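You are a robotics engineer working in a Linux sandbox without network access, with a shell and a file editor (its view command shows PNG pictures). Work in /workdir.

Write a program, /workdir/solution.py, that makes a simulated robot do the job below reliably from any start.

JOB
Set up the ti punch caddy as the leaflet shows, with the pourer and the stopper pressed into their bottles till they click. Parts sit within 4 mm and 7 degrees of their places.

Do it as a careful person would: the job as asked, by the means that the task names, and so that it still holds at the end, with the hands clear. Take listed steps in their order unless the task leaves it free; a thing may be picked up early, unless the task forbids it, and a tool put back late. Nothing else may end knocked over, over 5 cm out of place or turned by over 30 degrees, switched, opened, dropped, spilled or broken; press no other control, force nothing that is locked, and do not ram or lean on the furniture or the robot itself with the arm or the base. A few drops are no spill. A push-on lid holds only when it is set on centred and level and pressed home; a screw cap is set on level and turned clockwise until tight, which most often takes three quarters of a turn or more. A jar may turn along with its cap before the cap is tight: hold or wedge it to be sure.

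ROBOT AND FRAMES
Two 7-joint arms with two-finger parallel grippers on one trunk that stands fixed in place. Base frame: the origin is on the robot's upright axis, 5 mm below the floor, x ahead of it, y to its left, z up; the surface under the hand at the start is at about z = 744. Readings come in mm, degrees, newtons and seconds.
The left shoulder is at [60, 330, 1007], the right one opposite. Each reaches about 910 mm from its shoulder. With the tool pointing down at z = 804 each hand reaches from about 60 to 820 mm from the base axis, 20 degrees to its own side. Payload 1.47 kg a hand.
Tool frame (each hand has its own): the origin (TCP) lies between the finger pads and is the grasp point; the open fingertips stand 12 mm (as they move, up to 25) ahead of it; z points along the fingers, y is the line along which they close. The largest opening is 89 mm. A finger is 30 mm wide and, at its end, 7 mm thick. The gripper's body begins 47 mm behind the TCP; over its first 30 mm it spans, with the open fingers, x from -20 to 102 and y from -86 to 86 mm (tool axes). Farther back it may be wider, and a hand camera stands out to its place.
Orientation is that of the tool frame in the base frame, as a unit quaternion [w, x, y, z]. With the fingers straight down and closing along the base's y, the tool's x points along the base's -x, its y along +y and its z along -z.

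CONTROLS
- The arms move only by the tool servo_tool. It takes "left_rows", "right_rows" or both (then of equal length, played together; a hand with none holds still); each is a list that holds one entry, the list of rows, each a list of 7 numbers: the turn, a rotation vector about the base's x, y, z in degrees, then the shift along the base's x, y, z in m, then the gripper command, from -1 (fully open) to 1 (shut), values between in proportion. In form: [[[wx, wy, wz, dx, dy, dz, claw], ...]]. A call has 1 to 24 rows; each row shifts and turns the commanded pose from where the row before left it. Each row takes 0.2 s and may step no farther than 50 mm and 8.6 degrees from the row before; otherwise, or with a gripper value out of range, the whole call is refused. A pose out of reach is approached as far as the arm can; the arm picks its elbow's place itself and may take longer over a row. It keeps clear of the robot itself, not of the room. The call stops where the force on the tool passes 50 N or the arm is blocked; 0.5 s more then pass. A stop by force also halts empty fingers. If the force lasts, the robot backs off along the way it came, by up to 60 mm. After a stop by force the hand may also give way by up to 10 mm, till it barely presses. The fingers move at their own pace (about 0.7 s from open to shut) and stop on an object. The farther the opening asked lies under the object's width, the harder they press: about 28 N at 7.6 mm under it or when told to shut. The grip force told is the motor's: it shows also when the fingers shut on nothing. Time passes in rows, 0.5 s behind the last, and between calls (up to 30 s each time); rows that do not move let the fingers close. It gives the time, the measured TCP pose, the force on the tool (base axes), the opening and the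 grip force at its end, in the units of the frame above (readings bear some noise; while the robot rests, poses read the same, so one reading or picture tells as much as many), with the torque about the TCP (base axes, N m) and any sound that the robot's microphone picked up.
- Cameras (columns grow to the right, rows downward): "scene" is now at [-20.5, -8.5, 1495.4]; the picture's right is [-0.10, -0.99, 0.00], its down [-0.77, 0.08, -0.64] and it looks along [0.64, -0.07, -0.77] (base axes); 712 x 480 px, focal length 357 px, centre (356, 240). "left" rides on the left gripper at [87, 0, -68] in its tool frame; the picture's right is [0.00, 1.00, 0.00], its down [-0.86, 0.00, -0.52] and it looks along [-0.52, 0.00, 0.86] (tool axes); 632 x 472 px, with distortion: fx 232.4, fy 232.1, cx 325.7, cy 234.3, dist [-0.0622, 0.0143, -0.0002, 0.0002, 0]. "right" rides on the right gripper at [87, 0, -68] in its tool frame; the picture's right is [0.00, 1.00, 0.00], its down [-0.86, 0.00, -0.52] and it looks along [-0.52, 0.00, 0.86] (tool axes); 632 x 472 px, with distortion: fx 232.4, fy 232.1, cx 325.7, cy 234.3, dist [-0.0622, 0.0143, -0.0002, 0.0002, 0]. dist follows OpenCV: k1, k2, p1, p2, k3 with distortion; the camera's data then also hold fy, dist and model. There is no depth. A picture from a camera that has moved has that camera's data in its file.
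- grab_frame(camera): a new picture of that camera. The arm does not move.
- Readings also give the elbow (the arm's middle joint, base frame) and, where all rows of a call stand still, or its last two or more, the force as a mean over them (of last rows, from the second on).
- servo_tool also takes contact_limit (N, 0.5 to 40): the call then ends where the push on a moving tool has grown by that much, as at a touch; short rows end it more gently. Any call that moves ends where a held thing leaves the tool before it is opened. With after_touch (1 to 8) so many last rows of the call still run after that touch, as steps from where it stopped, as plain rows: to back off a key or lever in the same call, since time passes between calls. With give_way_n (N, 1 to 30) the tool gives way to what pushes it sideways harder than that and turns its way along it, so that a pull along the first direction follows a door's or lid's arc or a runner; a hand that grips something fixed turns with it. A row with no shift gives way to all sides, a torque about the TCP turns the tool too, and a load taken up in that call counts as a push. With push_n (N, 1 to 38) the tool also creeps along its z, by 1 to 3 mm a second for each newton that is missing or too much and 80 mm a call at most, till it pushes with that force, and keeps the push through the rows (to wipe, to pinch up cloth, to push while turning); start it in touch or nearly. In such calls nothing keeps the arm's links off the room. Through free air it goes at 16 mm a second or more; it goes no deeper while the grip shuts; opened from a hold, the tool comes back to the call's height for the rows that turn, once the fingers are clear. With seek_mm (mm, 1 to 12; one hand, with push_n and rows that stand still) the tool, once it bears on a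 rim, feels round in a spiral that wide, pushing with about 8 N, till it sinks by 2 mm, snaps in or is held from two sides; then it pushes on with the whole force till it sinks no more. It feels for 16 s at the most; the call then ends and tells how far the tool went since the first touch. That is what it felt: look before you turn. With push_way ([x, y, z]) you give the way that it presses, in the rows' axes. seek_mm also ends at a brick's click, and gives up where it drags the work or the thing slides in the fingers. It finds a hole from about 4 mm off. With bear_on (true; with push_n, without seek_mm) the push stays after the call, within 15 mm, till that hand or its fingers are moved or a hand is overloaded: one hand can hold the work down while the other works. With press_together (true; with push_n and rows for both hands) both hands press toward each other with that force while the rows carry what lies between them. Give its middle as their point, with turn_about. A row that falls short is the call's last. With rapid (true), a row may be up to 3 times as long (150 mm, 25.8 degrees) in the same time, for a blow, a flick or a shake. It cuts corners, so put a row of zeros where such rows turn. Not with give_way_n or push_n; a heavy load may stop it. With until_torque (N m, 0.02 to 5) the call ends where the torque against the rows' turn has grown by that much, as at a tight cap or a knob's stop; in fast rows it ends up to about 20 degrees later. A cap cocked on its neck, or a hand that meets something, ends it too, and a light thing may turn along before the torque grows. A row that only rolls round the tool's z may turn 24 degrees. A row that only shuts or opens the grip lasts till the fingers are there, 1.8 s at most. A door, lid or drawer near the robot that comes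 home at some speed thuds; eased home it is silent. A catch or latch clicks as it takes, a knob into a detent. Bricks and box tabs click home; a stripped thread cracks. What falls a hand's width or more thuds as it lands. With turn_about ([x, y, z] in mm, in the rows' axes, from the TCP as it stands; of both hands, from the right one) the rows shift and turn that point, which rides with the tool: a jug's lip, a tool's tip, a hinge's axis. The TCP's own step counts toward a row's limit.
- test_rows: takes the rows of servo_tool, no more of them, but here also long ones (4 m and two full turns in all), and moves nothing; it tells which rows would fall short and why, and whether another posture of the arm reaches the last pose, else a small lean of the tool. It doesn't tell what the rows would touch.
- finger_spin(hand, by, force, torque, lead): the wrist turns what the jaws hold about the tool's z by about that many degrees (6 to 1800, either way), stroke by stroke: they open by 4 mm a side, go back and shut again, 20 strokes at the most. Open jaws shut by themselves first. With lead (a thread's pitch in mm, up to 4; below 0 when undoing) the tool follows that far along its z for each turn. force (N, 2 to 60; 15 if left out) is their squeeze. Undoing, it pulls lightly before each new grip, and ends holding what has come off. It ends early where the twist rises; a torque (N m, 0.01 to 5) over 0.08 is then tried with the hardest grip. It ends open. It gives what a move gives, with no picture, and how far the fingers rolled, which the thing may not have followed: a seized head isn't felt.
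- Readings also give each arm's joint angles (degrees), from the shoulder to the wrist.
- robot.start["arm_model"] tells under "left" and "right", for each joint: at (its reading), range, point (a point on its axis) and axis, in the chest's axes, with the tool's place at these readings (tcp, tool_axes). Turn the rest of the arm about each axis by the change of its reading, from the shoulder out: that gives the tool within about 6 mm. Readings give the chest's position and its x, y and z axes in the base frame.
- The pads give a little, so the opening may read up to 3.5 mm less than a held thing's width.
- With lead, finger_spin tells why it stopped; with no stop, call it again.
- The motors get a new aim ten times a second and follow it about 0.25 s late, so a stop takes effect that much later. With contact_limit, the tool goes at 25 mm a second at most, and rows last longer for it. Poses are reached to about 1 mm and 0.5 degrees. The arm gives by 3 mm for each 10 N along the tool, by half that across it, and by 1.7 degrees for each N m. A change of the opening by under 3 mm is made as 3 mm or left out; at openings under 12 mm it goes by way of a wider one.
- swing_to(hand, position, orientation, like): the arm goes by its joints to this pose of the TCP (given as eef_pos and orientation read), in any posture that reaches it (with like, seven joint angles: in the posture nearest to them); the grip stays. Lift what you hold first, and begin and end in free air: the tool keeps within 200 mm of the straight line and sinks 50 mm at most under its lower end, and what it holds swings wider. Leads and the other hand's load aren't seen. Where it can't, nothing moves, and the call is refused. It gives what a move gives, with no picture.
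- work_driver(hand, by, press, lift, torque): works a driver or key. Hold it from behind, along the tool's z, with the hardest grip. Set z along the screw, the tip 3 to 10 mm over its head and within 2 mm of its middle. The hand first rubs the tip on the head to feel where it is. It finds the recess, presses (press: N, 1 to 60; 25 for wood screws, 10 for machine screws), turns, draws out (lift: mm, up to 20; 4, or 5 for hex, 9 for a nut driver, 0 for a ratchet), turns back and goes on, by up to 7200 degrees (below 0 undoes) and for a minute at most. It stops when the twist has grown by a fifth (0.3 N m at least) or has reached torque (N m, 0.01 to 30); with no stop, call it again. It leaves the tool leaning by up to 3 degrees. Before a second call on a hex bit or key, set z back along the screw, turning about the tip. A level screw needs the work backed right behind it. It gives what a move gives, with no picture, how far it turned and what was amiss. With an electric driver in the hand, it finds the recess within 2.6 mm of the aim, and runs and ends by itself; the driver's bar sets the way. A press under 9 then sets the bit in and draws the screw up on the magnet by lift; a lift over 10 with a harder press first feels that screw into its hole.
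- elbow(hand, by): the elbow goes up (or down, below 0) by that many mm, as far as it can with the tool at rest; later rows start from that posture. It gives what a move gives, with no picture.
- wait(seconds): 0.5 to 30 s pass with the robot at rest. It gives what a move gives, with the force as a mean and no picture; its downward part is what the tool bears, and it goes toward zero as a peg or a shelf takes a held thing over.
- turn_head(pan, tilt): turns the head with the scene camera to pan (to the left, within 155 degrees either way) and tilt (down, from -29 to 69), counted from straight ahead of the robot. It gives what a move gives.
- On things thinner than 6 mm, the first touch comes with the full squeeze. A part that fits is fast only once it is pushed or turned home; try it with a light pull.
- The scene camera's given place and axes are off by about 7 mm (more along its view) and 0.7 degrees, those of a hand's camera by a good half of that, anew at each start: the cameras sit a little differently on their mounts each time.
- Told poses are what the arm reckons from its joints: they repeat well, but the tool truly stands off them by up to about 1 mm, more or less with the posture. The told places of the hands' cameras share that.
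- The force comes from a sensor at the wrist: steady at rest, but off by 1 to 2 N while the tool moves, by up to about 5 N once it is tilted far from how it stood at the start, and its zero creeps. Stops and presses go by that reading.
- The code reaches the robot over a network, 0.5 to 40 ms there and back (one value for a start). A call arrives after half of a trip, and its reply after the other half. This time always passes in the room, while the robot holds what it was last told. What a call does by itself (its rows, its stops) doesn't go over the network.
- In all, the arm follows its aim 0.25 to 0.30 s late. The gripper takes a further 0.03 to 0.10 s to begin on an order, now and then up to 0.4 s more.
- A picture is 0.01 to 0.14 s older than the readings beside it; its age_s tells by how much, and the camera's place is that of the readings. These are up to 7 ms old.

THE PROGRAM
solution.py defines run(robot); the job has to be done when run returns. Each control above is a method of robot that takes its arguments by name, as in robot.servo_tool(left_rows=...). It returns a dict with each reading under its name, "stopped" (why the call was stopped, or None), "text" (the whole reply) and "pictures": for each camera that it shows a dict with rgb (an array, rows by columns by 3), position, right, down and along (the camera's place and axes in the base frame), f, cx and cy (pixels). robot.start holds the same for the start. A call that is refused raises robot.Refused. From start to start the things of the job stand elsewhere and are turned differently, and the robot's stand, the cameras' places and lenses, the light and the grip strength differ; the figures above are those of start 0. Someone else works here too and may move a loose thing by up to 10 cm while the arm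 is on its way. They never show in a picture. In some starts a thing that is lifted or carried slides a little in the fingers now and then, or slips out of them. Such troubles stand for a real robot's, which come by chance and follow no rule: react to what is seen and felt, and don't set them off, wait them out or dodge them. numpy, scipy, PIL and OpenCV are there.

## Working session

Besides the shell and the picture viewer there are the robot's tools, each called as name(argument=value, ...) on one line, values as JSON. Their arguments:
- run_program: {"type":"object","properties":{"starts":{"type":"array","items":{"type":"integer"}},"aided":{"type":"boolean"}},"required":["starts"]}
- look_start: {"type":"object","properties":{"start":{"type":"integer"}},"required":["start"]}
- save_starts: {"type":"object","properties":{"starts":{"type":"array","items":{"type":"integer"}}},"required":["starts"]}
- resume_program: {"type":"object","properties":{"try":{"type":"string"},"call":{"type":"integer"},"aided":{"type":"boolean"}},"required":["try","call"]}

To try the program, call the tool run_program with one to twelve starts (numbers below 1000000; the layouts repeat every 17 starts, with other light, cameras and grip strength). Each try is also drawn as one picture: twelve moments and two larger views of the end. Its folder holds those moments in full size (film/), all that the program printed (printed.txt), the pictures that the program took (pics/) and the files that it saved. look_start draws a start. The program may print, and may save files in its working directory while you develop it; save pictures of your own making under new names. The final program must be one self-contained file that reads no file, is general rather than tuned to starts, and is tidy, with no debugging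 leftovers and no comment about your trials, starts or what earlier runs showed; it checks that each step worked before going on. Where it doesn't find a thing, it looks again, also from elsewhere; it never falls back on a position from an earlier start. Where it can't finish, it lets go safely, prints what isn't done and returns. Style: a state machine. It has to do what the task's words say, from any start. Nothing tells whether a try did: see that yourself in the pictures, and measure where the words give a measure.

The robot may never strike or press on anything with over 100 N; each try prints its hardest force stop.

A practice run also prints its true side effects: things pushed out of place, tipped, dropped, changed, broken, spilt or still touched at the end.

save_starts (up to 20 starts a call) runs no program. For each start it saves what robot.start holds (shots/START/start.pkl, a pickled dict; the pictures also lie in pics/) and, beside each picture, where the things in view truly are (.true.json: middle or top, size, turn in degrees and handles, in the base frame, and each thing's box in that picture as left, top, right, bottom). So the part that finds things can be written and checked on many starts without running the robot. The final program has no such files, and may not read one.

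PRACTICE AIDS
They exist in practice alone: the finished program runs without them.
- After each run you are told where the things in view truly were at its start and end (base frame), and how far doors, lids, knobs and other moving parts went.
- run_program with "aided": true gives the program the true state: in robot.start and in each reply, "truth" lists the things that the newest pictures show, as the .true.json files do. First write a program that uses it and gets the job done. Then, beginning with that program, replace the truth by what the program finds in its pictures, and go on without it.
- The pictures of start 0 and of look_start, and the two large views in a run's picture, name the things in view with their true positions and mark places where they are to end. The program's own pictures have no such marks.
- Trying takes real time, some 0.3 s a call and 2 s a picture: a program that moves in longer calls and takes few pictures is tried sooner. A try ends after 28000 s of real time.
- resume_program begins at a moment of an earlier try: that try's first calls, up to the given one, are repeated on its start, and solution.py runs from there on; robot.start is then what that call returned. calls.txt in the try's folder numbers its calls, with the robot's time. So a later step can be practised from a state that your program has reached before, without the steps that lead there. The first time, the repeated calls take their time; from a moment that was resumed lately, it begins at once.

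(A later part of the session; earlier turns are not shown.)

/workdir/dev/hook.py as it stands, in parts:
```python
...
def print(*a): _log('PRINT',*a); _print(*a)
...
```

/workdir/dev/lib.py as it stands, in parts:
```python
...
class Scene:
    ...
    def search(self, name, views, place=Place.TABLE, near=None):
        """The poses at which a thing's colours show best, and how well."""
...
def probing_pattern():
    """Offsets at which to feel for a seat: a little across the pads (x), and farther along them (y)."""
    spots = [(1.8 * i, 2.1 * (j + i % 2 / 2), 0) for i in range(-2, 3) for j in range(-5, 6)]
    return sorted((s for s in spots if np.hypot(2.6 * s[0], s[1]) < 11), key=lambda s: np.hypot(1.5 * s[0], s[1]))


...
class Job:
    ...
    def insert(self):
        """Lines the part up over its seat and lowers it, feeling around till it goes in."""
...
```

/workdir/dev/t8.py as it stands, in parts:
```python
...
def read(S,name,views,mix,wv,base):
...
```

```bash
cd /workdir && cat src/60_plan.py
```

```text
# ---------------------------------------------------------------- planning

HIGH = 1110         # the height from which the hands look over the table
PARK = (420, 380, 0, 35)
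STANDOFF = 55       # the hand comes and goes this far along its fingers
HOVER = 27          # a carried part starts and ends this far above what it rests in
SAG = 18            # by which it may slide down in the fingers on its way
PLAY = 8            # the least by which the jaws open wider than what they take
ROLLS = (0, -18, 18, -26, 26, -34, 34)      # by which the jaws may lean around a thin part
LINK_SOLIDS = {2: np.array([cylinder(55, (-200, 0)), box((0, 105), (-80, 80), (-55, 55))]),
               4: np.array([cylinder(48, (-340, -120)), box((-45, 45), (-75, 75), (-120, 45))]),
               5: np.array([box((-116, 44), (-50, 50), (-53, 72))])}
HAND_MARGINS = np.array([1.8] * 4 + [5] * 9)


def clearance(frame, solids, cloud, table):
    """How far each solid, fixed in the frame, stays from the cloud and the table (up to 45 mm)."""
    centre, half, rounding = solids[:, :3], solids[:, 3:6], solids[:, 6]
    local = (cloud - frame[:3, 3]) @ frame[:3, :3]
    near = ((local > (centre - half).min(0) - 45) & (local < (centre + half).max(0) + 45)).all(1)
    up = np.abs(frame[2, :3])
    lowest = apply(frame, centre)[:, 2] - half @ up + rounding * (up[0] + up[1] - np.hypot(*up[:2]))
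    return np.minimum(gap(solids, local[near]).min(0, initial=45), lowest - table)


def backed(T, distance=STANDOFF):
    return T @ shift(z=-distance)


def spun(pose, angle):
    """The pose turned about the upright through its origin."""
    return nudged(pose, np.r_[0, 0, 0, 0, 0, angle])


def righting(part, pose, target):
    """Poses that turn a part about the middle of its seat, till it stands like the target."""
    way, pivot = difference(pose, target) * (0, 0, 0, 1, 1, 1), shift(z=part.depth / 2)
    return [nudged(pose @ pivot, step) @ inv(pivot)
            for step in line(0 * way, way, 3 + int(np.linalg.norm(way) / 5))]


@dataclass
class Transfer:
    """One way to take a part and set it down elsewhere."""
    cost: float
    name: str
    arm: "Arm"
    grasp: np.ndarray               # the tool's pose in the part's frame
    width: float
    source: np.ndarray
    target: np.ndarray = None
    sequels: tuple = ()             # transfers that could take the part on from a resting place
    posture: np.ndarray = None      # from which the hand goes in

    @property
    def blind(self):
        """Whether it takes a bottle by the belly, where the camera is too near to measure it."""
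        return bool(PARTS[self.name].belly) and self.width == PARTS[self.name].belly[0]


class Space:
    """The free room around the things, for one arm."""

    def __init__(self, scene, arm, without=()):
        self.arm, self.kin, self.table = arm, arm.kinematics, scene.table
        clouds = [apply(thing.pose, thing.kind.shape.cloud) for thing in scene.others(*without)]
        self.cloud = np.vstack(clouds + [arm.other.parked_cloud])

    def hand_room(self, T, width):
        return (clearance(T, gripper(width), self.cloud, self.table) - HAND_MARGINS).min()

    def opening(self, T, width):
        """How wide the jaws may open around a part."""
        return width + next((play for play in (2 * PLAY, 1.5 * PLAY)
                             if self.hand_room(shift(z=2) @ T, width + play) > 0.5), PLAY)

    def arm_room(self, q):
        F = self.kin.frames(q)
        links = [clearance(F[k], solids, self.cloud, self.table - 8).min() for k, solids in LINK_SOLIDS.items()]
        return min(min(links) - 12, F[4, 0, 3] - 150)

    def room(self, q, width, load=None):
        """The room left at a posture; load is the carried shape and its pose in the tool frame."""
        T = self.kin.tool(q)
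        rooms = [self.hand_room(T, width), self.arm_room(q)]
        for sag in (0, SAG) if load else ():
            pose = shift(z=-sag) @ T @ load[1]
            rooms.append(clearance(pose, load[0].solids, self.cloud, self.table - sag).min())
        return min(rooms)

    def posture(self, poses, near=None):
        """A free posture at the first pose from which the tool can go on through the others."""
        Q, awkward = self.kin.postures(poses[min(1, len(poses) - 1)])
        if near is not None:
            awkward = awkward + np.abs(Q - near).max(1) / 100
        for q in Q[np.argsort(awkward)[:40:8]]:
            chain = [q]
            for T in poses:
                q = self.kin.settle(q, T)
                if q is None or np.abs(q - chain[-1]).max() > 45 or self.arm_room(q) < 0:
                    break
                chain.append(q)
            else:
                return chain[1]
        return None

    def passable(self, a, b, width, load, need, most_lean):
        """Whether a swing by the joints from a to b is short, straight and free enough."""
        if np.abs(b - a).max() > 100:
            return False
        ends = self.kin.tool(np.array([a, b]))[:, :3, 3]
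        count = 3 + int(np.linalg.norm(ends[1] - ends[0]) / 15 + np.abs(b - a).max() / 6)
        Q = line(a, b, count)
        T, straight = self.kin.tool(Q), line(*ends, count)
        stray, sag = (140, 45) if ends[:, 2].min() > HIGH - 30 else (60, 25)
        if np.abs(T[:, :3, 3] - straight).max() > stray or T[:, 2, 3].min() < ends[:, 2].min() - sag:
            return False
        if load and lean(T @ load[1]).max() > most_lean:
            return False
        return all(self.room(q, width, load) >= need(p) for q, p in zip(Q, T[:, :3, 3]))

    def route(self, start, goal, width, load=None, margin=None):
        """Postures to swing through from start to goal, as low as keeps the margin; or None."""
        ends = self.kin.tool(np.array([start, goal]))
        rooms = np.array([self.room(q, width, load) for q in (start, goal)])
        most_lean = lean(ends @ load[1]).max() + 10 if load else 180
        margin = margin or (16 if load else 30)
        if rooms[1] < -1:
            return None

        def need(position):
            away = np.linalg.norm(ends[:, :3, 3] - position, axis=1)
            return min(margin, (rooms - 3 + 0.15 * np.maximum(away - 40, 0)).min())

        low, high = np.sort(ends[:, 2, 3])
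        heights = [low] + [high + rise for rise in (0, 40, 90, 150, 220, 300, 380)]
        for height, pull in itertools.product(heights, (0, 0.6, 1.3)):
            legs = [self.rise(q, height, pull) for q in (start, goal)]
            middle = None not in legs and self.cross(legs[0][-1], legs[1][-1], load, most_lean < 25)
            if not middle:
                continue
            stops, path = legs[0][1:] + middle + legs[1][-2::-1], [start]
            while stops:
                reach = next((k for k in reversed(range(len(stops)))
                              if self.passable(path[-1], stops[k], width, load, need, most_lean)), None)
                if reach is None:
                    break
                path, stops = path + [stops[reach]], stops[reach + 1:]
            else:
                return path[1:]
        return None

    def way_to(self, goal, load=None):
        """The roomiest route from where the arm is; an empty hand may go by way of where it parks."""
        arm = self.arm
        for margin, stops in itertools.product((None, 9, 2), [[goal]] if load else [[goal], [arm.parked, goal]]):
            legs = [self.route(a, b, arm.width, load, margin) for a, b in zip((arm.joints, *stops), stops)]
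            if all(legs):
                return sum(legs, [])
        raise Trouble(f"the {arm.hand} arm has no free way")

    def visitable(self, posture, width):
        """Whether the arm has a way from where it parks to the posture, and back."""
        return all(self.route(*ends, width, margin=10) for ends in itertools.permutations((self.arm.parked, posture)))

    def rise(self, q, height, pull):
        """Postures that take the tool up to a height, drawing it toward the shoulder by `pull`."""
        T, chain = self.kin.tool(q), [q]
        way = UP + pull * unit((self.kin.shoulder - T[:3, 3]) * (1, 1, 0))
        climb = max(height - T[2, 3], 0)
        for distance in np.linspace(0, climb, int(climb / 80 + 1.95))[1:]:
            chain.append(self.kin.settle(chain[-1], shift(*way * distance) @ T))
            if chain[-1] is None:
                return None
        return chain

    def cross(self, a, b, load, upright):
        """Postures from a to b that keep the TCP on a straight line, and a load upright if asked."""
        ends, chain = self.kin.tool(np.array([a, b]))[:, :3, 3], []
        count = 3 + int(np.abs(b - a).max() / 30)
        for q, position in list(zip(line(a, b, count), line(*ends, count)))[1:-1]:
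            T = self.kin.tool(q)
            axis = (T @ load[1])[:3, 2] if upright else UP
            tilt = unit(np.cross(axis, UP)) * np.degrees(np.arccos(np.clip(axis[2], -1, 1)))
            fixed = self.kin.settle(q, nudged(T, np.r_[position - T[:3, 3], tilt]))
            chain.append(q if fixed is None else fixed)
        return chain + [b]


class Planner:
    """Finds the next transfer that brings a part to its seat, or nearer to it."""

    def __init__(self, scene, arms, name, spurned=(), without=()):
        self.scene, self.name, self.part, self.spurned = scene, name, PARTS[name], spurned
        self.pose, self.kind = scene.things[name].pose, KINDS[name]
        self.spaces = {arm: Space(scene, arm, [name, *without]) for arm in arms}
        self.known = {}

    def holds(self, pose):
        """Each way to hold the part as it rests at that pose: cost, grasp and width."""
        local = pose[0, :3] if abs(pose[2, 2]) > 0.8 else -pose[2, :3]
        spins = turn("z", heading(local) + np.arange(0, 360, 15))
        part, seated = self.part, self.scene.seated(self.name, pose)
        width, holds = part.belly if part.belly and lean(pose) > 45 else (part.width, part.holds)
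        for tilt, height, from_tip, from_side in part.twists if part.twists and seated else holds:
            for side in (1, -1) if tilt else (1,):
                grasps = (spins @ shift(z=height) @ pointing(0, side * tilt)
                          @ shift(side * (15 - from_side), 0, from_tip - fingertip(width)))
                for grasp, (_, roll, rise) in zip(grasps, (pose @ grasps)[:, 2, :3]):
                    if rise < 0.1 and abs(roll) < 0.3 and self.fits(grasp, width):
                        yield 1.5 * (1 + rise) + 10 * abs(roll), grasp, width

    def pinches(self):
        pads = (8, 0), (6, 8), (6, -8), (3.5, 0), (4, 11.5), (4, -11.5), (2.5, 12.5)
        for (height, width, skew), flip, tilt, (from_tip, aside) in itertools.product(
                self.part.pinches, (0, 180), (*range(-30, 46, 15), 54, 58, 62), pads):
            azimuths = {heading(self.pose[:, 2]) + flip + side * skew for side in (1, -1)}
            for azimuth, roll in itertools.product(azimuths, ROLLS if width < 10 and abs(tilt) < 40 else (0,)):
                grasp = (inv(self.pose) @ shift(*apply(self.pose, height * UP)) @ pointing(azimuth, tilt)
                         @ turn("x", roll) @ shift(aside, 0, from_tip - fingertip(width)))
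                if self.fits(grasp, width):
                    yield 3 - from_tip / 4 + abs(aside) / 12 + bool(skew % 90) + abs(roll) / 12, grasp, width

    def fits(self, grasp, width):
        return (clearance(grasp, gripper(width + PLAY), self.kind.shape.cloud, -FAR) > HAND_MARGINS).all()

    def access(self, arm, T, width):
        """The cost of having that hand at T; infinite where it cannot be."""
        key = arm, width, (T[:3] * (40, 40, 40, 1) + 0.37).astype(int).tobytes()
            space, self.known[key] = self.spaces[arm], np.inf
            near = np.linalg.norm(backed(T, 247)[:3, 3] - arm.kinematics.shoulder) < 730
            if near and space.hand_room(T, width + PLAY) > 0:
                cramped = max(8 - space.hand_room(shift(z=8) @ T, width + 2 * PLAY), 0) / 4
                Q, awkward = arm.kinematics.postures(T)
                free = (awkward[k] for k in np.argsort(awkward)[:40:8] if space.arm_room(Q[k]) > 0)
                self.known[key] = next(free, np.inf) + cramped

    def takes(self, pose, grips):
        """The grips that a hand can get on the part at that pose, cheapest first."""
        return cheapest(Transfer(cost + self.access(arm, pose @ grasp, width), self.name, arm, grasp, width, pose)
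                        for (cost, grasp, width), arm in itertools.product(grips, self.spaces))

    def first_takes(self, rough):
        takes = self.takes(self.pose, [*self.holds(self.pose),
                                       *(self.pinches() if rough and abs(self.pose[2, 2]) < 0.5 else ())])
        for take, T in itertools.product(takes, self.spurned):
            take.cost += 2 * (np.abs(difference(T, self.pose @ take.grasp)).max() < 12)
        return cheapest(takes)

    def transfers(self, takes, targets):
        """Each take with each target, given with the cost of what is left to do from there."""
        return cheapest(replace(t, target=target, cost=t.cost + rest + self.access(t.arm, target @ t.grasp, t.width))
                        for t in takes for target, rest in targets)

    def resting_places(self):
        """Poses on bare stretches of the table where the part can wait for another grip."""
        rests = [rest for rest in self.kind.rests if abs(lean(rest) - lean(self.kind.rests[0])) < 9]
        rest = self.kind.resting(max(rests, key=lambda rest: dot(rest[2, :3], self.pose[2, :3])))
        spots = grid(((400, 760), (-400, 400)), 20)
        room = np.minimum(self.scene.room(spots, self.name), self.scene.inset(spots) - 30)
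        room -= np.linalg.norm(apply(rest, self.kind.shape.cloud)[:, :2], axis=1).max()
        merit = np.minimum(room, 70) - 0.12 * np.linalg.norm(spots - (520, 0), axis=1)
        places = []
        while len(places) < 8 * 24 and (room > 15).any():
            spot = spots[np.where(room > 15, merit, -np.inf).argmax()]
            room[np.linalg.norm(spots - spot, axis=1) < 130] = 0
            places += list(shift(*spot, self.scene.table) @ turn("z", np.arange(0, 360, 15)) @ rest)
        return places

    def detours(self, takes, stops, goals):
        """Transfers to those of the stops from which a second transfer reaches a goal."""
        holds, found = list(self.holds(stops[0])) if stops else [], []
        seconds = [self.transfers(self.takes(stop, holds)[:60], goals) for stop in stops]
        for sequels in sorted(filter(None, seconds), key=lambda ranked: ranked[0].cost):
            rest = sequels[0].cost + 3
            if len(found) < 40 or takes[0].cost + rest < found[0].cost:
                firsts = self.transfers(takes[:60], [(sequels[0].source, rest)])[:3]
                found = cheapest(found + [replace(first, sequels=sequels[:20:5]) for first in firsts])
        return found

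    def proven(self, transfer):
        """Whether the arm has a way through the whole transfer."""
        space, grasp, width = self.spaces[transfer.arm], transfer.grasp, transfer.width
        take, leave = transfer.source @ grasp, transfer.target @ grasp
        if any(space.hand_room(backed(T, d), width + PLAY) < 0 for T in (take, leave) for d in (18, 36, STANDOFF)):
            return False
        if self.scene.seated(self.name):
            turning = [pose @ grasp for pose in righting(self.part, self.pose, transfer.target)]
            transfer.posture = space.posture([backed(take), *turning, backed(leave)])
            return (transfer.posture is not None and all(space.hand_room(T, width + 5) > 0 for T in turning)
                    and space.visitable(transfer.posture, width + 2 * PLAY))
        lifted, above = (self.scene.hover(self.name, pose) @ grasp for pose in (transfer.source, transfer.target))
        transfer.posture = space.posture([backed(take), take, lifted])
        start = None if transfer.posture is None else space.kin.settle(transfer.posture, lifted)
        goal, load = space.posture([above, leave, backed(leave)], start), (self.kind.shape, inv(grasp))
        return (all(q is not None and space.room(q, width, load) > 0 for q in (start, goal))
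                and space.route(start, goal, width, load) is not None
                and space.visitable(transfer.posture, width + 2 * PLAY)
                and (not transfer.sequels or any(map(self.proven, transfer.sequels))))

    def first_proven(self, ranked):
        return next(filter(self.proven, ranked[:15] + ranked[15::1 + len(ranked) // 25]), None)

    def toward_seat(self):
        seat, period = self.scene.seat(self.name), self.part.period or 15
        seated = self.scene.seated(self.name)
        worst = max(abs(self.scene.misturn(self.name)) - 20, 0) if seated else 180
        offs = {angle: abs(wrap(angle, period)) for angle in range(0, 360, 18 if period % 15 else 15)}
        goals = [(spun(seat, angle), off and 2 + off / 30) for angle, off in offs.items() if off <= worst]
        direct = self.transfers(self.first_takes(rough=False), goals)
        best = self.first_proven([t for t in direct if t.cost < 9 or seated])
        takes = [] if best or seated else self.first_takes(rough=True)
        if takes:
            best = self.first_proven(cheapest(direct + self.detours(takes, self.resting_places(), goals)))
        return best

    def aside(self):
        """A transfer that takes the part out of another's way."""
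        places = [(T, 0) for T in self.resting_places() if np.linalg.norm(T[:2, 3] - self.pose[:2, 3]) > 120]
        return self.first_proven(self.transfers(self.first_takes(rough=True)[:30], places))


def cheapest(transfers):
    return sorted((t for t in transfers if np.isfinite(t.cost)), key=lambda t: t.cost)


def plan(scene, arms, name, spurned):
    """The next transfer for the part; where it is hemmed in, one for the loose part in its way."""
    transfer = Planner(scene, arms, name, spurned).toward_seat()
    for other in PARTS:
        if transfer is None and other != name and not scene.seated(other):
            if Planner(scene, arms, name, without=[other]).toward_seat():
                transfer = Planner(scene, arms, other, spurned).aside()
    return transfer


def fetching(scene, arms, spurned):
    """A transfer that brings forward a part which would be cut off by those that are set before it."""
    future = copy(scene)
    for before, name in itertools.pairwise(PARTS):
        future.things = {**future.things, before: Thing(KINDS[before], future.seat(before))}
        if not scene.seated(name) and not Planner(future, arms, name).toward_seat():
            transfer = Planner(scene, arms, name, spurned).aside()
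            if transfer:
                return transfer
    return None


def viewpoint(scene, arms, busy, name, views):
    """An arm and a posture from which a seated part shows from a new side."""
    pose, options = scene.things[name].pose, []
    height, distance, elevation, bearings, _ = SIGHTS[name]
    middle = apply(pose, height * UP)
    for bearing, (scale, steeper), arm, swerve, tilt in itertools.product(
            AROUND, ((1, 0), (1.5, 0), (1.8, 18)), arms, range(-75, 76, 25), range(0, 81, 20)):
        way = apply(turn("z", heading(pose[:, 0]) + bearing) @ turn("y", -elevation - steeper), (1, 0, 0))
        eye = middle + scale * distance * way
        T = pointing(heading(eye - arm.kinematics.shoulder) + swerve, tilt)
        camera = T @ scene.cameras[arm.hand].mount
        T[:3, 3] = eye - camera[:3, 3]
        x, y, z = -way @ camera[:3, :3]
        if abs(x) < 0.7 * z and -0.5 * z < y < 0.05 * z:
            Q, awkward = arm.kinematics.postures(T)
            known = max(dot(way, unit(view.pose[:3, 3] - middle)) for view in views)
            cost = ((awkward + np.abs(Q - arm.joints).max(1) / 60).min(initial=np.inf) + 2 * (arm is not busy)
                    + 200 * max(known - 0.75, 0) ** 2 + np.abs(wrap(np.subtract(bearings, bearing))).min() / 8
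                    + 10 * scale)
            options.append((cost, arm, T, eye))
    spaces = {arm: Space(scene, arm) for arm in arms}
    screens = {arm: cKDTree(Space(scene, arm, [name, PARTS[name].base]).cloud) for arm in arms}
    for _, arm, T, eye in sorted(options, key=lambda option: option[0]):
        space = spaces[arm]
        if (screens[arm].query(line(middle, eye, 20))[0].min() > 18
                and min(space.hand_room(T, width) for width in (0, arm.width)) > 14):
            posture = space.posture([T], arm.joints)
            if posture is not None and space.visitable(posture, arm.width):
                return arm, posture
    raise Trouble(f"no camera gets a view of the {name}")


def pressing(scene, arms, name):
    """How to press a plug with the fingertips: arm, posture, the tool's pose at the touch, opening."""
    part, pose, options = PARTS[name], scene.things[name].pose, []
    cloud = KINDS[name].shape.cloud
    spout = apply(pose, cloud[cloud[:, 2] > part.cap + 3])
    opening = 12 if len(spout) else 0
    for arm, azimuth, tilt in itertools.product(arms, range(0, 360, 15), (0, 15, 30, 45, 60, 75)):
        T = (shift(*apply(pose, part.cap * UP)) @ pointing(heading(pose[:, 0]) + azimuth, tilt)
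             @ shift(12 * bool(tilt), 0, -fingertip(opening)))
        if all(clearance(backed(T, d), gripper(opening), spout, -FAR).min() > 1.5 for d in (0, 15, 30)):
            lever = np.linalg.norm((T[:3, 3] - arm.kinematics.shoulder)[:2])
            options.append((arm.kinematics.postures(T)[1].min(initial=np.inf) + tilt / 15 + lever / 25, arm, T))
    for _, arm, T in sorted(options, key=lambda option: option[0]):
        space = Space(scene, arm, [name, part.base])
        if all(space.hand_room(backed(T, d), opening) > 4 for d in (0, 30, 60)):
            posture = space.posture([backed(T, 60), T])
            if posture is not None and Space(scene, arm).visitable(posture, opening):
                return arm, posture, T, opening
    raise Trouble(f"no hand can press the {name}")
```

```bash
cd /workdir && cat src/70_arm.py src/20_kin.py dev/hook.py; cat L T N; ls runs | tail -20
```

```text
# -------------------------------------------------------------------- arms

OPEN = 89.0


class Trouble(Exception):
    """A step did not work."""


class Arm:
    """One arm with its hand and camera, and its latest readings."""

    def __init__(self, robot, hand, scene):
        self.robot, self.hand, self.scene = robot, hand, scene
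        self.side = 1 if hand == "left" else -1
        self.kinematics = Kinematics(robot.start["arm_model"][hand], robot.start["chest position"])
        self.reply = robot.start
        self.aim, self.opening = self.pose, OPEN        # as last commanded
        self.other = None

    def reading(self, name):
        return np.array(self.reply[f"{self.hand}_{name}"], float)

    @property
    def pose(self):
        T = shift(*self.reading("eef_pos"))
        T[:3, :3] = Rotation.from_quat(np.roll(self.reading("orientation"), -1)).as_matrix()
        return T

    @property
    def joints(self):
        return self.reading("joint angles")

    @property
    def width(self):
        return float(self.reading("gripper_width"))

    @property
    def gripping(self):
        return self.width > 3 and self.reading("gripper_force") > 2

    @cached_property
    def parked(self):
        """The posture in which the arm waits while the other one works."""
        return self.lookout(*PARK)

    @cached_property
    def parked_cloud(self):
        F = self.kinematics.frames(self.parked)
        return np.vstack([apply(F[k], grid(zip(s[:3] - s[3:6], s[:3] + s[3:6]), 45))
                          for k, solids in {**LINK_SOLIDS, 7: gripper(OPEN)}.items() for s in solids])

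    def look(self):
        self.reply = self.robot.wait(seconds=0.5)
        picture = self.robot.grab_frame(camera=self.hand)["pictures"][self.hand]
        return View(picture, self.scene.cameras[self.hand], self.reading("eef_pos"), self.width)

    def rows(self, steps):
        claw = 1 - 2 * self.opening / OPEN
        rows = [[*map(float, s[3:]), *(float(d) / 1000 for d in s[:3]), claw] for s in steps]
        return {f"{self.hand}_rows": [rows]}

    def reaches(self, poses):
        steps = [difference(a, b) for a, b in zip((self.aim, *poses), poses)]
        return "every row is in reach" in self.robot.test_rows(**self.rows(steps))["text"]

    def step(self, steps, **options):
        """Plays steps of shift and turn; false if something stopped them."""
        for k in range(0, len(steps), 24):
            self.reply = self.robot.servo_tool(**self.rows(steps[k:k + 24]), **options)
            if self.reply["stopped"]:
                self.aim = self.pose
                return False
        self.aim = reduce(nudged, steps, self.aim)
        return True

    def move(self, *poses, pace=15, **options):
        """Goes straight through the poses, by `pace` mm a row."""
        steps = []
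        for a, b in zip((self.aim, *poses), poses):
            way = difference(a, b)
            count = 1 + int(max(np.linalg.norm(way[:3]) / pace, np.linalg.norm(way[3:]) / 6))
            steps += [way / count] * count
        return self.step(steps, **options)

    def jaws(self, opening):
        opening = float(np.clip(opening, 0, OPEN))
        if opening != self.opening:
            self.opening = opening
            self.step(np.zeros((2, 6)))

    def grip(self, width, gently):
        """Shuts the jaws on a thing of that width, or closes them in steps till they just press."""
        for opening in np.arange(width - 5, width - 12, -3) if gently else (0,):
            self.jaws(opening)
            if self.reading("gripper_force") > 5:
                break

    def push_till_click(self):
        """Pushes straight down, ever harder, while keeping the tool from straying; true at a click."""
        rest, spot, force = self.reading("ft_force"), self.pose[:3, 3], np.zeros(3)
        while force[2] < MOST_PUSH - 2 and self.pose[2, 3] > spot[2] - 14:
            lag = (self.aim - self.pose)[:3, 3]
            way = 0.3 * force + 0.7 * (spot - self.pose[:3, 3])
            way[2] = -np.clip((MOST_PUSH - force[2]) / 3, 1, 4)
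            if lag[2] < -MOST_LAG:
                way = lag * min(MOST_PUSH / max(force[2], 1) - 1, 1)
            free = self.step([np.r_[way, 0, 0, 0]])
            if any(sound in str(self.reply.get("heard")) for sound in ("snap", "click")):
                return True
            if not free:
                break
            force = self.reading("ft_force") - rest
        return False

    def swing(self, posture):
        """Goes to a posture by the joints; false where that is refused."""
        T = self.kinematics.tool(posture)
        quaternion = np.roll(Rotation.from_matrix(T[:3, :3]).as_quat(), 1)
        try:
            self.reply = self.robot.swing_to(hand=self.hand, position=T[:3, 3].tolist(),
                                             orientation=quaternion.tolist(), like=posture.tolist())
        except self.robot.Refused:
            return False
        self.aim = self.pose
        return True

    def assume(self, posture):
        """Goes to a posture; by rows where the wrist is to bend up, as a swing may flip it there."""
        count = 2 + int(np.abs(posture - self.joints).max() / 10)
        way = self.kinematics.tool(line(self.joints, posture, min(count, 24))[1:])
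        if (posture[5] < 5 and self.reaches(way)) or not self.swing(posture):
            if self.move(*way, pace=25) and self.astray(posture, 12):
                self.swing(posture)
        if self.reply["stopped"] or np.abs(difference(self.pose, way[-1])).max() > 6:
            self.aim = self.pose
            raise Trouble(f"the {self.hand} arm did not arrive ({self.reply['stopped']})")

    def travel(self, posture, opening=None, held=None):
        """Goes to a posture by a free route, with that opening or with the named part in the hand."""
        space = Space(self.scene, self, [held])
        if opening is not None:
            if min(space.hand_room(self.pose, w) for w in np.linspace(self.width, opening, 4)[1:].round()) < 0:
                self.park()
            self.jaws(opening)
        load = held and (KINDS[held].shape, inv(self.pose) @ self.scene.things[held].pose)
        for tries_left in (2, 1, 0):
            for stop in space.way_to(posture, load):
                self.assume(stop)
                if held:
                    self.scene.things[held].pose = self.pose @ load[1]
                if tries_left and self.astray(stop) and not np.allclose(stop, posture):
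                    break
            else:
                return

    def astray(self, posture, limit=120):
        """Whether a link of the arm stands far from where the posture has it."""
        return np.ptp(self.kinematics.frames([posture, self.joints])[..., :3, 3], axis=0).max() > limit

    def lookout(self, x, y, azimuth, tilt):
        """The posture for a pose high over the table; y and azimuth count toward the arm's own side."""
        Q, awkward = self.kinematics.postures(shift(x, self.side * y, HIGH) @ pointing(self.side * azimuth, tilt))
        return Q[awkward.argmin()]

    def park(self):
        if np.abs(difference(self.pose, self.kinematics.tool(self.parked))).max() > 6 or self.astray(self.parked):
            self.travel(self.parked)


# -------------------------------------------------------------- kinematics

class Kinematics:
    """One arm. With all joints at zero it points straight up from its shoulder."""

    LINKS = np.array([[0, 0, 0], [0, 0, 0], [0, 0, 293], [52.5, 0, 0],
                      [-77.5, 0, 342.5], [0, 0, 0], [-76, 0, 97]])
    TOOL = shift(z=149.8) @ turn("z", 180)

    def __init__(self, model, chest):
        self.shoulder = np.add(chest, model["point"][0])
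        self.signs = np.where(np.arange(7) % 2, 1.0, np.sign(model["axis"][0][2]))
        self.low, self.high = np.array(model["range"], float).T

    def frames(self, q):
        """Poses of the seven links and the tool, for postures q of shape (..., 7)."""
        q = np.asarray(q, float) * self.signs
        T, out = shift(*self.shoulder), []
        for k, link in enumerate(self.LINKS):
            T = T @ shift(*link) @ turn("zy"[k % 2], q[..., k])
            out.append(T)
        return np.stack(out + [T @ self.TOOL], axis=-3)

    def tool(self, q):
        return self.frames(q)[..., 7, :, :]

    def slack(self, q):
        """Degrees left to the nearest joint stop."""
        return np.minimum(q - self.low, self.high - q).min(-1)

    def postures(self, T):
        """The elbow-up postures that put the tool at T, and how awkward each is."""
        upper, fore = self.LINKS[2] + self.LINKS[3], self.LINKS[4]
        a, b = np.linalg.norm(upper), np.linalg.norm(fore)
        rake_a, rake_b = np.arctan2(upper[0], upper[2]), np.arctan2(-fore[0], fore[2])
        q7 = np.tile(np.arange(-168.0, 169.0, 1.5), 2)
        side = np.repeat([1.0, -1.0], len(q7) // 2)
        F6 = T @ inv(self.TOOL) @ turn("z", -q7) @ shift(*-self.LINKS[6])
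        span = F6[:, :3, 3] - self.shoulder
        d = np.linalg.norm(span, axis=1)
        with np.errstate(invalid="ignore", divide="ignore"):
            q4 = np.arccos((d * d - a * a - b * b) / (2 * a * b)) + rake_a + rake_b
            cone = np.arccos((d * d + b * b - a * a) / (2 * d * b)) + rake_b
            u, v = dot(span, F6[:, :3, 2]) / d, -dot(span, F6[:, :3, 0]) / d
            q6 = np.arctan2(v, u) + side * np.arccos(np.cos(cone) / np.hypot(u, v))
        ok = np.isfinite(q4 + q6)
        q4, q6, q7, span = np.degrees(q4[ok]), wrap(np.degrees(q6[ok])), q7[ok], span[ok]
        F5 = (F6[ok] @ turn("y", -q6))[:, :3, :3]
        forearm = F5[:, :, 2]
        hinge = unit(np.cross(span, forearm))
        q5 = np.arctan2(dot(hinge, F5[:, :, 0]), dot(hinge, F5[:, :, 1]))
        F4 = np.stack([np.cross(hinge, forearm), hinge, forearm], axis=2)
        F3 = F4 @ turn("y", -q4)[:, :3, :3]
        s = np.where(F3[:, 2, 0] <= 0, 1.0, -1.0)
        q1 = np.arctan2(s * F3[:, 1, 2], s * F3[:, 0, 2])
        q2 = s * np.arccos(np.clip(F3[:, 2, 2], -1, 1))
        q3 = np.arctan2(s * F3[:, 2, 1], -s * F3[:, 2, 0])
        q = np.c_[np.degrees([q1, q2, q3]).T, q4, np.degrees(q5), q6, q7] * self.signs
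        swivel = np.degrees(np.arccos(np.clip(dot(hinge, unit(np.cross(UP, span))), -1, 1)))
        slack = self.slack(q)
        awkward = ((swivel / 45) ** 2 + (q[:, 4] / 130) ** 2 + (q7 / 150) ** 2
                   + (np.maximum(25 - slack, 0) / 12) ** 2 + (np.maximum(50 - q4, 0) / 15) ** 2)
        ok = (slack > 6) & (swivel < 75) & (q4 < 158) & (q6 < 135)
        return q[ok], awkward[ok]

    def settle(self, q, T):
        """The posture nearest to q that puts the tool at T, or None."""
        q = np.array(q, float)
        scale = np.array([1, 1, 1, 4, 4, 4.0])
        for _ in range(30):
            F = self.frames(q)
            error = difference(F[7], T) * scale
            if np.abs(error).max() < 0.1:
                return q if self.slack(q) > 3 else None
            axes = np.array([F[k, :3, 2 - k % 2] for k in range(7)]) * self.signs[:, None]
            J = (np.c_[np.radians(np.cross(axes, F[7, :3, 3] - F[:7, :3, 3])), axes] * scale).T
            step = J.T @ np.linalg.solve(J @ J.T + 0.003 * np.eye(6), error)
            q += step * min(1.0, 12 / np.abs(step).max())
        return None


# ---- dev hooks
import pickle as _pk, time as _tm, traceback as _tb
np.set_printoptions(precision=1,suppress=True,linewidth=200)
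_NAMES={'rum':'small rum bottle','syrup':'small syrup bottle','pourer':'rum pourer','stopper':'syrup stopper','lime':'serving lime','glass':'small punch glass','stick':'forked swizzle stick','caddy':'punch caddy','block':'drying block','leaflet':'leaflet'}
_CEN={'caddy':19,'block':15,'leaflet':132,'rum':85,'syrup':62.5,'lime':12,'glass':35,'stick':97,'stopper':-.5,'pourer':(-1.1,0,21.7)}
_LOG=[];_VIEWS=[];_FITS=[];_ST={'n':0,'t':0,'truth':{}}
_print=print
def _log(*a): _LOG.append(f"[{_ST['n']} {_ST['t']:.0f}s] "+' '.join(str(x) for x in a))
def print(*a): _log('PRINT',*a); _print(*a)
class _R:
    def __init__(s,r): s.r=r; s.start=r.start; s.Refused=r.Refused
    def __getattr__(s,k):
        def f(**a):
            _ST['n']+=1
            try: o=getattr(s.r,k)(**a)
            except s.Refused as e: _log('REFUSED',e,np.array(a.get('like')),np.array(a.get('position'))); raise
            _ST['t']=o.get('time',_ST['t'])
            if k=='grab_frame':
                _ST['truth']={t['name']:t for t in o.get('truth') or []}; _ST['pic']=o['pictures'][a['camera']]; return o
            if k=='test_rows': _log('   test',o['text'][:150].replace('\n',' ')); return o
            if k=='wait' and 'heard' not in o: return o
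            h=a.get('hand') or ('left' if 'left_rows' in a else 'right')
            d=np.sum(a[h+'_rows'][0],0)[3:6]*1000 if k=='servo_tool' else np.abs(np.subtract(a['like'],o[h+'_joint angles'])).max().round() if k=='swing_to' else ''
            _log('   ',k[:5],h[0],d,{x:y for x,y in a.items() if x in('contact_limit','seek_mm')} or '','p',o[h+'_eef_pos'],'f',o[h+'_ft_force'],'w',o[h+'_gripper_width'],'g',round(o[h+'_gripper_force']),o['stopped'] or '',*(f'{x}={o[x]}' for x in o if x=='heard' or 'went' in x))
            return o
        return f
def _wrap(c,n,post=None,pre=None):
    g=getattr(c,n)
    def f(s,*a,**k):
        if pre: pre(s,*a,**k)
        o=g(s,*a,**k)
        if post: post(s,o,*a,**k)
        return o
    setattr(c,n,f)
def _look(s,v):
    v.index=len(_VIEWS); v.truth=_ST['truth']; p=dict(_ST['pic']); p['rgb']=None
    _VIEWS.append((s.hand,p,s.reading('eef_pos'),s.width,v.truth,_ST['n']))
_wrap(Arm,'look',_look)
def _err(n,P,T):
    t=T.get(_NAMES[n]); c=_CEN[n]
    if not t: return ''
    return f"TRUE-err {apply(P,np.array(c) if np.ndim(c) else c*UP)-t['centre']} yaw {wrap(heading(P[:,0])-t['yaw']):.0f} tilt {lean(P):.0f}/{t['tilt']}"
def _ref(s,o,name,pose,views,*a,**k):
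    _log('  fit',len(_FITS),name,[v.index for v in views][-3:],'d',difference(pose,o[0]),f'met {o[1]:.2f} ev {s.evidence(name,o[0],views):.2f}',_err(name,o[0],views[-1].truth))
    _FITS.append((name,pose,[v.index for v in views],a,k,o,{n:t.pose for n,t in s.things.items()}))
_wrap(Scene,'refine',_ref)
_wrap(Scene,'find',lambda s,o,n,*a,**k:_log('  find',n,o,k))
_wrap(Scene,'read_label',lambda s,o,n,v:KINDS[n].label and _log('  label',n,o,f'misturn {s.misturn(n):.1f}',_err(n,s.things[n].pose,v[-1].truth)))
def _desc(T): return f'{heading(T[:3,2]+1e-3*T[:3,0]):.0f}/{(180-lean(T))*np.sign(T[2,0]+1e-3):.0f}'
for _s in State:
    if _s is not State.DONE: _wrap(Job,_s.name.lower(),pre=lambda s,_s=_s:_log(_s.name,s.name))
_wrap(Job,'plan',lambda s,o:s.transfer and _log('  plan',s.transfer.name,s.transfer.arm.hand,f'cost {s.transfer.cost:.1f} w {s.transfer.width}',_desc(s.thing.pose@s.transfer.grasp),'>',_desc(s.transfer.target@s.transfer.grasp),s.thing.pose[:3,3],s.transfer.target[:3,3]))
def run(robot):
    job=Job(_R(robot)); t0=_tm.process_time()
    try: job.run()
    except Exception: print(_tb.format_exc())
    print(f"time {_ST['t']:.0f} calls {_ST['n']} pics {len(_VIEWS)} cpu {_tm.process_time()-t0:.0f}")
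    open('log.txt','w').write('\n'.join(_LOG)+'\n')
    _pk.dump((_VIEWS,_FITS,{h:c.mount for h,c in job.scene.cameras.items()},job.scene.table,job.scene.outline,{n:t.pose for n,t in job.scene.things.items()},[a.reply for a in job.arms]),open('log.pkl','wb'))
#!/bin/bash
# L start from-regex [lines]
f=$(ls -d runs/*_start$1 | tail -1)/log.txt
sed -n "/$2/,\$p" $f | sed -e 's/stopped in row [0-9]* ([a-z]* hand): the force on the tool changed by as much as was asked.*got/TOUCH/' -e 's/; the commanded pose is now the measured one//' -e 's/stopped in row [0-9]* ([a-z]* hand)://' -e "s/{'contact_limit': \(.*\)}/c\1/" -e 's/  */ /g' -e 's/,//g' -e 's/TRUE-err/E/' | head -${3:-60}
#!/bin/bash
# T start regex [before] [after] [max]
./L $1 . 99999 | grep -m${5:-1} -B${3:-10} -A${4:-2} -E "$2" | cut -c1-${W:-150}
#!/bin/bash
# N start regex [before] [after] [max]  (no fit lines)
./L $1 . 99999 | grep -v '\] fit ' | grep -m${5:-1} -B${3:-10} -A${4:-2} -E "$2" | cut -c1-${W:-150}
035_start124
035_start135
036_start102
036_start103
036_start106
036_start116
036_start201
036_start50
041_start101
041_start349
041_start350
041_start374
041_start377
041_start67
042_start102
042_start377
043_start343
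043_start351
043_start354
043_start384
```

```bash
cd /workdir && cat dev/sub.py; cat dev/i1.py; ./L 354 . 99999 | grep -nE 'PRINT|INSERT|RECOVER|fit [0-9]+ caddy' | cut -c1-170 | head -70
```

```text
def sub(f,a,b):
    import glob
    f=glob.glob(f'/workdir/src/{f}*')[0] if '/' not in f else f
    s=open(f).read(); assert s.count(a)==1,(f,a,s.count(a)); open(f,'w').write(s.replace(a,b))
import re,glob,collections
D=collections.defaultdict(list)
for f in sorted(glob.glob('/workdir/runs/0[234]*/log.txt')):
    if int(f.split('/')[-2][:3])<27 or '042_' in f: continue
    L=open(f).read().split('\n')
    for i,l in enumerate(L):
        m=re.search(r'\] INSERT (\w+)',l)
        if not m: continue
        seg=[]
        for k in L[i+1:]:
            if re.search(r'\] [A-Z]+ ',k): end=k; break
            seg.append(k)
        if 'RELEASE' not in end: continue
        fits=[k for k in seg if re.search(r'fit \d+ ',k)]
        met=float(re.search(r'met ([\d.]+)',fits[-1])[1])
        sv=[k for k in seg if 'servo' in k]; z=lambda k:float(re.search(r'p \[[^]]*, ([\d.]+)\]',k)[1])
        D[m[1]].append((met,'stopped' in sv[-1],len(sv),round(z(sv[0])-z(sv[-1]),1)))
for n,d in D.items():
    print(n,len(d),'met',sorted(x[0] for x in d)[:12],'no touch',sum(not x[1] for x in d),'probes',sorted(x[2] for x in d)[-6:],'drop',sorted(x[3] for x in d)[::len(d)//6],max(x[3] for x in d))
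17:[34 46s] fit 0 caddy [7 8 9] d [ 0.1 0.1 -0. -0. 0. -0. ] met 0.99 ev 0.76 E [ 1.7 0.5 -1.5] yaw -0 tilt 0/0
18:[34 46s] fit 1 caddy [7 8 9] d [ 0.1 0.1 -0. -0. 0. -0. ] met 0.99 ev 0.76 E [ 1.7 0.5 -1.5] yaw -0 tilt 0/0
64:[34 46s] PRINT practice rum [420. 200. 728.5] 56/30 roll 0.0 [ 0.4 5.5 171.2]
94:[57 96s] PRINT practice pourer [810.4 36. 741.2] -14/30 roll 0.0 [16.9 10.5 3.7]
137:[81 133s] PRINT practice glass [822.2 -31.3 728.5] 15/30 roll -0.0 [-0.8 2.6 72.7]
244:[153 254s] INSERT rum
246:[155 255s] fit 96 caddy [28] d [-0.1 0. -0. 0. -0. 0. ] met 0.06 ev 0.28 E [33.6 44.6 -1.5] yaw -3 tilt 0/0
411:[319 451s] PRINT insert: the rum does not go in
412:[319 451s] RECOVER rum
432:[357 496s] fit 97 caddy [36 37 38] d [-2.6 -5.8 -0.1 -0. 0. -0. ] met 0.15 ev 0.27 E [31.1 38.7 -1.6] yaw -3 tilt 0/0
433:[357 496s] fit 98 caddy [36 37 38] d [-2.6 -5.9 -0.1 -0. 0. -0. ] met 0.15 ev 0.27 E [31.1 38.7 -1.6] yaw -3 tilt 0/0
434:[357 496s] fit 99 caddy [36 37 38] d [-3.2 2.5 -0. -0. 0. -0.3] met 0.98 ev 0.75 E [ 1.3 -0.3 -1.5] yaw -0 tilt 0/0
508:[369 544s] INSERT rum
511:[371 545s] fit 150 caddy [41] d [-2.2 -0.4 0.1 -0. -0. 0. ] met 0.95 ev 0.78 E [-0.9 -0.7 -1.3] yaw -0 tilt 0/0
590:[427 622s] INSERT pourer
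755:[522 752s] INSERT syrup
762:[524 753s] fit 251 caddy [62] d [ 0.9 0.6 -0.1 -0. 0. 0.1] met 0.97 ev 0.92 E [ 0.1 -0.1 -1.4] yaw -0 tilt 0/0
876:[605 876s] INSERT stopper
922:[643 927s] INSERT lime
924:[645 928s] fit 294 caddy [80] d [-0.4 -0.2 0. 0. 0. -0.3] met 0.79 ev 0.23 E [-0.3 -0.3 -1.4] yaw -0 tilt 0/0
942:[666 950s] fit 295 caddy [81 82 83] d [ 0.8 -0.6 0.5 0. 0. 0. ] met 0.86 ev 0.74 E [ 0.5 -0.9 -0.9] yaw -0 tilt 0/0
966:[682 971s] INSERT glass
968:[684 972s] fit 301 caddy [86] d [-0.3 0.3 0. 0. -0. -0. ] met 0.87 ev 0.70 E [ 0.2 -0.6 -0.9] yaw -0 tilt 0/0
1004:[707 1000s] INSERT stick
1006:[709 1002s] fit 312 caddy [90] d [ 1.2 -0.2 0.1 0. 0. 0. ] met 0.90 ev 0.55 E [ 1.4 -0.8 -0.9] yaw -0 tilt 0/0
1679:[808 1145s] fit 904 caddy [106 107 108] d [-0.1 0.2 0.1 -0. 0. 0. ] met 0.98 ev 0.65 E [ 1.3 -0.6 -1.4] yaw -0 tilt 0/0
1680:[808 1145s] fit 905 caddy [106 107 108] d [-0.1 0.2 -0.2 -0. 0. 0. ] met 0.98 ev 0.65 E [ 1.3 -0.6 -1. ] yaw -0 tilt 0/0
1696:[808 1145s] PRINT The caddy is set up.
1697:[808 1145s] PRINT time 1145 calls 808 pics 109 cpu 167
```

```bash
cd /workdir && cat > dev/i2.py <<'E'
import re,glob,collections,sys
lo=int(sys.argv[1]) if len(sys.argv)>1 else 27
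for f in sorted(glob.glob('/workdir/runs/*/log.txt')):
    r=f.split('/')[-2]
    if int(r[:3])<lo or '042_' in f: continue
    L=open(f).read().split('\n')
    for i,l in enumerate(L):
        m=re.search(r'\] INSERT (\w+)',l)
        if not m: continue
        seg=[];end=''
        for k in L[i+1:]:
            if re.search(r'\] [A-Z]+ ',k): end=k; break
            seg.append(k)
        fits=[k for k in seg if re.search(r'fit \d+ (caddy|rum|syrup)',k) and not re.search(r'fit \d+ '+m[1],k)]
        if not fits: continue
        met=float(re.search(r'met ([\d.]+)',fits[-1])[1]); ev=float(re.search(r' ev ([\d.]+)',fits[-1])[1])
        sv=[k for k in seg if 'servo' in k]
        if met<0.62 or len(sv)>6: print(r,m[1],met,ev,len(sv),end.split('] ')[-1][:40],fits[-1].split('TRUE-err')[-1][:40] if 'TRUE' in fits[-1] else '')
E
python3 dev/i2.py
```

```text
027_start10 stick 0.25 0.3 2 RELEASE stick  [-0.  -0.  -0.6] yaw 0 tilt 0/0
027_start5 stick 0.8 0.63 79 RELEASE stick  [ 0.6  1.1 -0.3] yaw 0 tilt 0/0
033_start102 stick 0.96 0.65 78 RELEASE stick  [0.7 0.2 0.2] yaw 0 tilt 0/0
033_start105 stick 0.0 0.3 2 RELEASE stick  [0.4 0.  0.8] yaw -0 tilt 0/0
033_start111 stick 0.93 0.58 14 RELEASE stick  [ 0.6 -0.6  0.1] yaw -0 tilt 0/0
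033_start115 stick 1.0 0.43 38 RELEASE stick  [ 1.2 -0.3  0.4] yaw 0 tilt 0/0
033_start116 lime 0.59 0.22 4 RELEASE lime  [0.8 2.5 0.9] yaw -0 tilt 0/0
033_start116 stick 0.96 0.68 94 RELEASE stick  [1.8 2.8 1. ] yaw -0 tilt 0/0
036_start201 lime 0.55 0.23 4 RELEASE lime  [ 0.5  1.2 -0. ] yaw -0 tilt 0/0
041_start350 stick 0.17 0.3 2 RELEASE stick  [ 0.7 -0.4  0.5] yaw 1 tilt 0/0
041_start377 stick 0.0 0.3 2 RELEASE stick  [ 1.1 -0.6 -1.2] yaw -0 tilt 0/0
041_start67 stick 1.0 0.34 15 RELEASE stick  [ 1.5 -1.4 -1.1] yaw -0 tilt 0/0
043_start351 stick 0.58 0.3 6 RELEASE stick  [ 0.3  1.1 -1.4] yaw 0 tilt 0/0
043_start354 rum 0.06 0.28 164 PRINT insert: the rum does not go in  [33.6 44.6 -1.5] yaw -3 tilt 0/0
043_start384 stick 0.33 0.32 6 RELEASE stick  [ 0.7 -1.6 -1. ] yaw 0 tilt 0/0
```

```bash
cd /workdir && cat > dev/i3.py <<'E'
import re,glob,collections,sys,numpy as np
sys.path.insert(0,'/workdir/dev')
import lib
P=lib.probing_pattern(); print(len(P)); print([tuple(np.round(p[:2],1).tolist()) for p in P])
lo=int(sys.argv[1]) if len(sys.argv)>1 else 27
for f in sorted(glob.glob('/workdir/runs/*/log.txt')):
    r=f.split('/')[-2]
    if int(r[:3])<lo or '042_' in f: continue
    L=open(f).read().split('\n')
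    for i,l in enumerate(L):
        m=re.search(r'\] INSERT (\w+)',l)
        if not m: continue
        seg=[];end=''
        for k in L[i+1:]:
            if re.search(r'\] [A-Z]+ ',k): end=k; break
            seg.append(k)
        sv=[k for k in seg if 'servo' in k]
        if len(sv)>6:
            p=lambda k:np.array(eval(re.search(r'p (\[[^]]*\])',k)[1]))
            pl=[k for k in L[:i] if '  plan ' in k][-1].split('cost')[1][:40]
            ft=[k for k in seg if re.search(r'fit \d+ '+m[1],k)]
            best=max(ft,key=lambda k:float(re.search(r'met ([\d.]+)',k)[1])) if ft else ''
            print(r,m[1],len(sv),(p(sv[-2])-p(sv[0])).round(1),pl,len(ft),ft[0].split(' d ')[1] if ft else '')
E
python3 dev/i3.py
```

```text
41
[(0.0, 0.0), (0.0, -2.1), (0.0, 2.1), (-1.8, -1.0), (-1.8, 1.0), (1.8, -1.0), (1.8, 1.0), (-1.8, -3.2), (-1.8, 3.2), (1.8, -3.2), (1.8, 3.2), (0.0, -4.2), (0.0, 4.2), (-3.6, 0.0), (3.6, 0.0), (-3.6, -2.1), (-3.6, 2.1), (3.6, -2.1), (3.6, 2.1), (-1.8, -5.2), (-1.8, 5.2), (1.8, -5.2), (1.8, 5.2), (0.0, -6.3), (0.0, 6.3), (-3.6, -4.2), (-3.6, 4.2), (3.6, -4.2), (3.6, 4.2), (-1.8, -7.4), (-1.8, 7.4), (1.8, -7.4), (1.8, 7.4), (0.0, -8.4), (0.0, 8.4), (-1.8, -9.5), (-1.8, 9.5), (1.8, -9.5), (1.8, 9.5), (0.0, -10.5), (0.0, 10.5)]
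027_start5 stick 79 [-5.6  0.5 -7.2]  0.6 w 7 -25/-12 > 13/75 [ 647.7 -158.7  1 [-0.2  0.6 -0.2  0.3 -0.  -0. ] met 0.76 ev 0.21 TRUE-err [-5.3  0.3  0.7] yaw 1 tilt 0/3
033_start102 stick 78 [-4.5 -4.1  1.3]  0.5 w 7 -103/-12 > 62/75 [ 611.9 -490.4 33 [-0.1 -0.3 -0.3 -0.   0.  -0. ] met 0.44 ev 0.18 TRUE-err [-2.6 -5.2  2.3] yaw 2 tilt 0/4
033_start111 stick 14 [-1.   1.1 -0.3]  0.3 w 7 -80/-12 > -26/75 [ 512.5 -171.9 2 [-0.2 -0.4 -0.2 -0.1  0.  -0. ] met 0.70 ev 0.18 TRUE-err [-3.9  0.6  2.8] yaw -1 tilt 0/3
033_start115 stick 38 [-2.8  0.1 -0.3]  0.6 w 7 29/-12 > -22/75 [820.2  37.3 74 6 [-0.1 -0.1 -0.3 -0.1  0.   0. ] met 0.72 ev 0.23 TRUE-err [-4.3  1.3  3.7] yaw -1 tilt 0/3
033_start116 stick 94 [-4.1 -6.2 -0.4]  0.3 w 7 152/-12 > 48/75 [ 552.6 -267.5  6 [-0.6  0.9  0.2  0.2  0.2  0.1] met 0.58 ev 0.20 TRUE-err [-3.7 -2.4  5. ] yaw -2 tilt 0/3
041_start67 stick 15 [-2.1  0.9 -7.3]  4.0 w 7 -25/3 > 22/90 [613.6 225.4 741. 1 [-0.2 -0.  -0.4  0.  -0.1  0. ] met 0.89 ev 0.14 TRUE-err [-2.  -0.6  0.1] yaw -0 tilt 0/0
043_start354 rum 164 [ 8.4  6.9 -7.7]  0.5 w 24.6 -75/15 > 39/15 [419.5 199.   1 [-0.2  0.2  0.   0.   0.  -0. ] met 0.92 ev 0.66 TRUE-err [-0.6 -0.1 -1.7] yaw -4 tilt 0/0
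```

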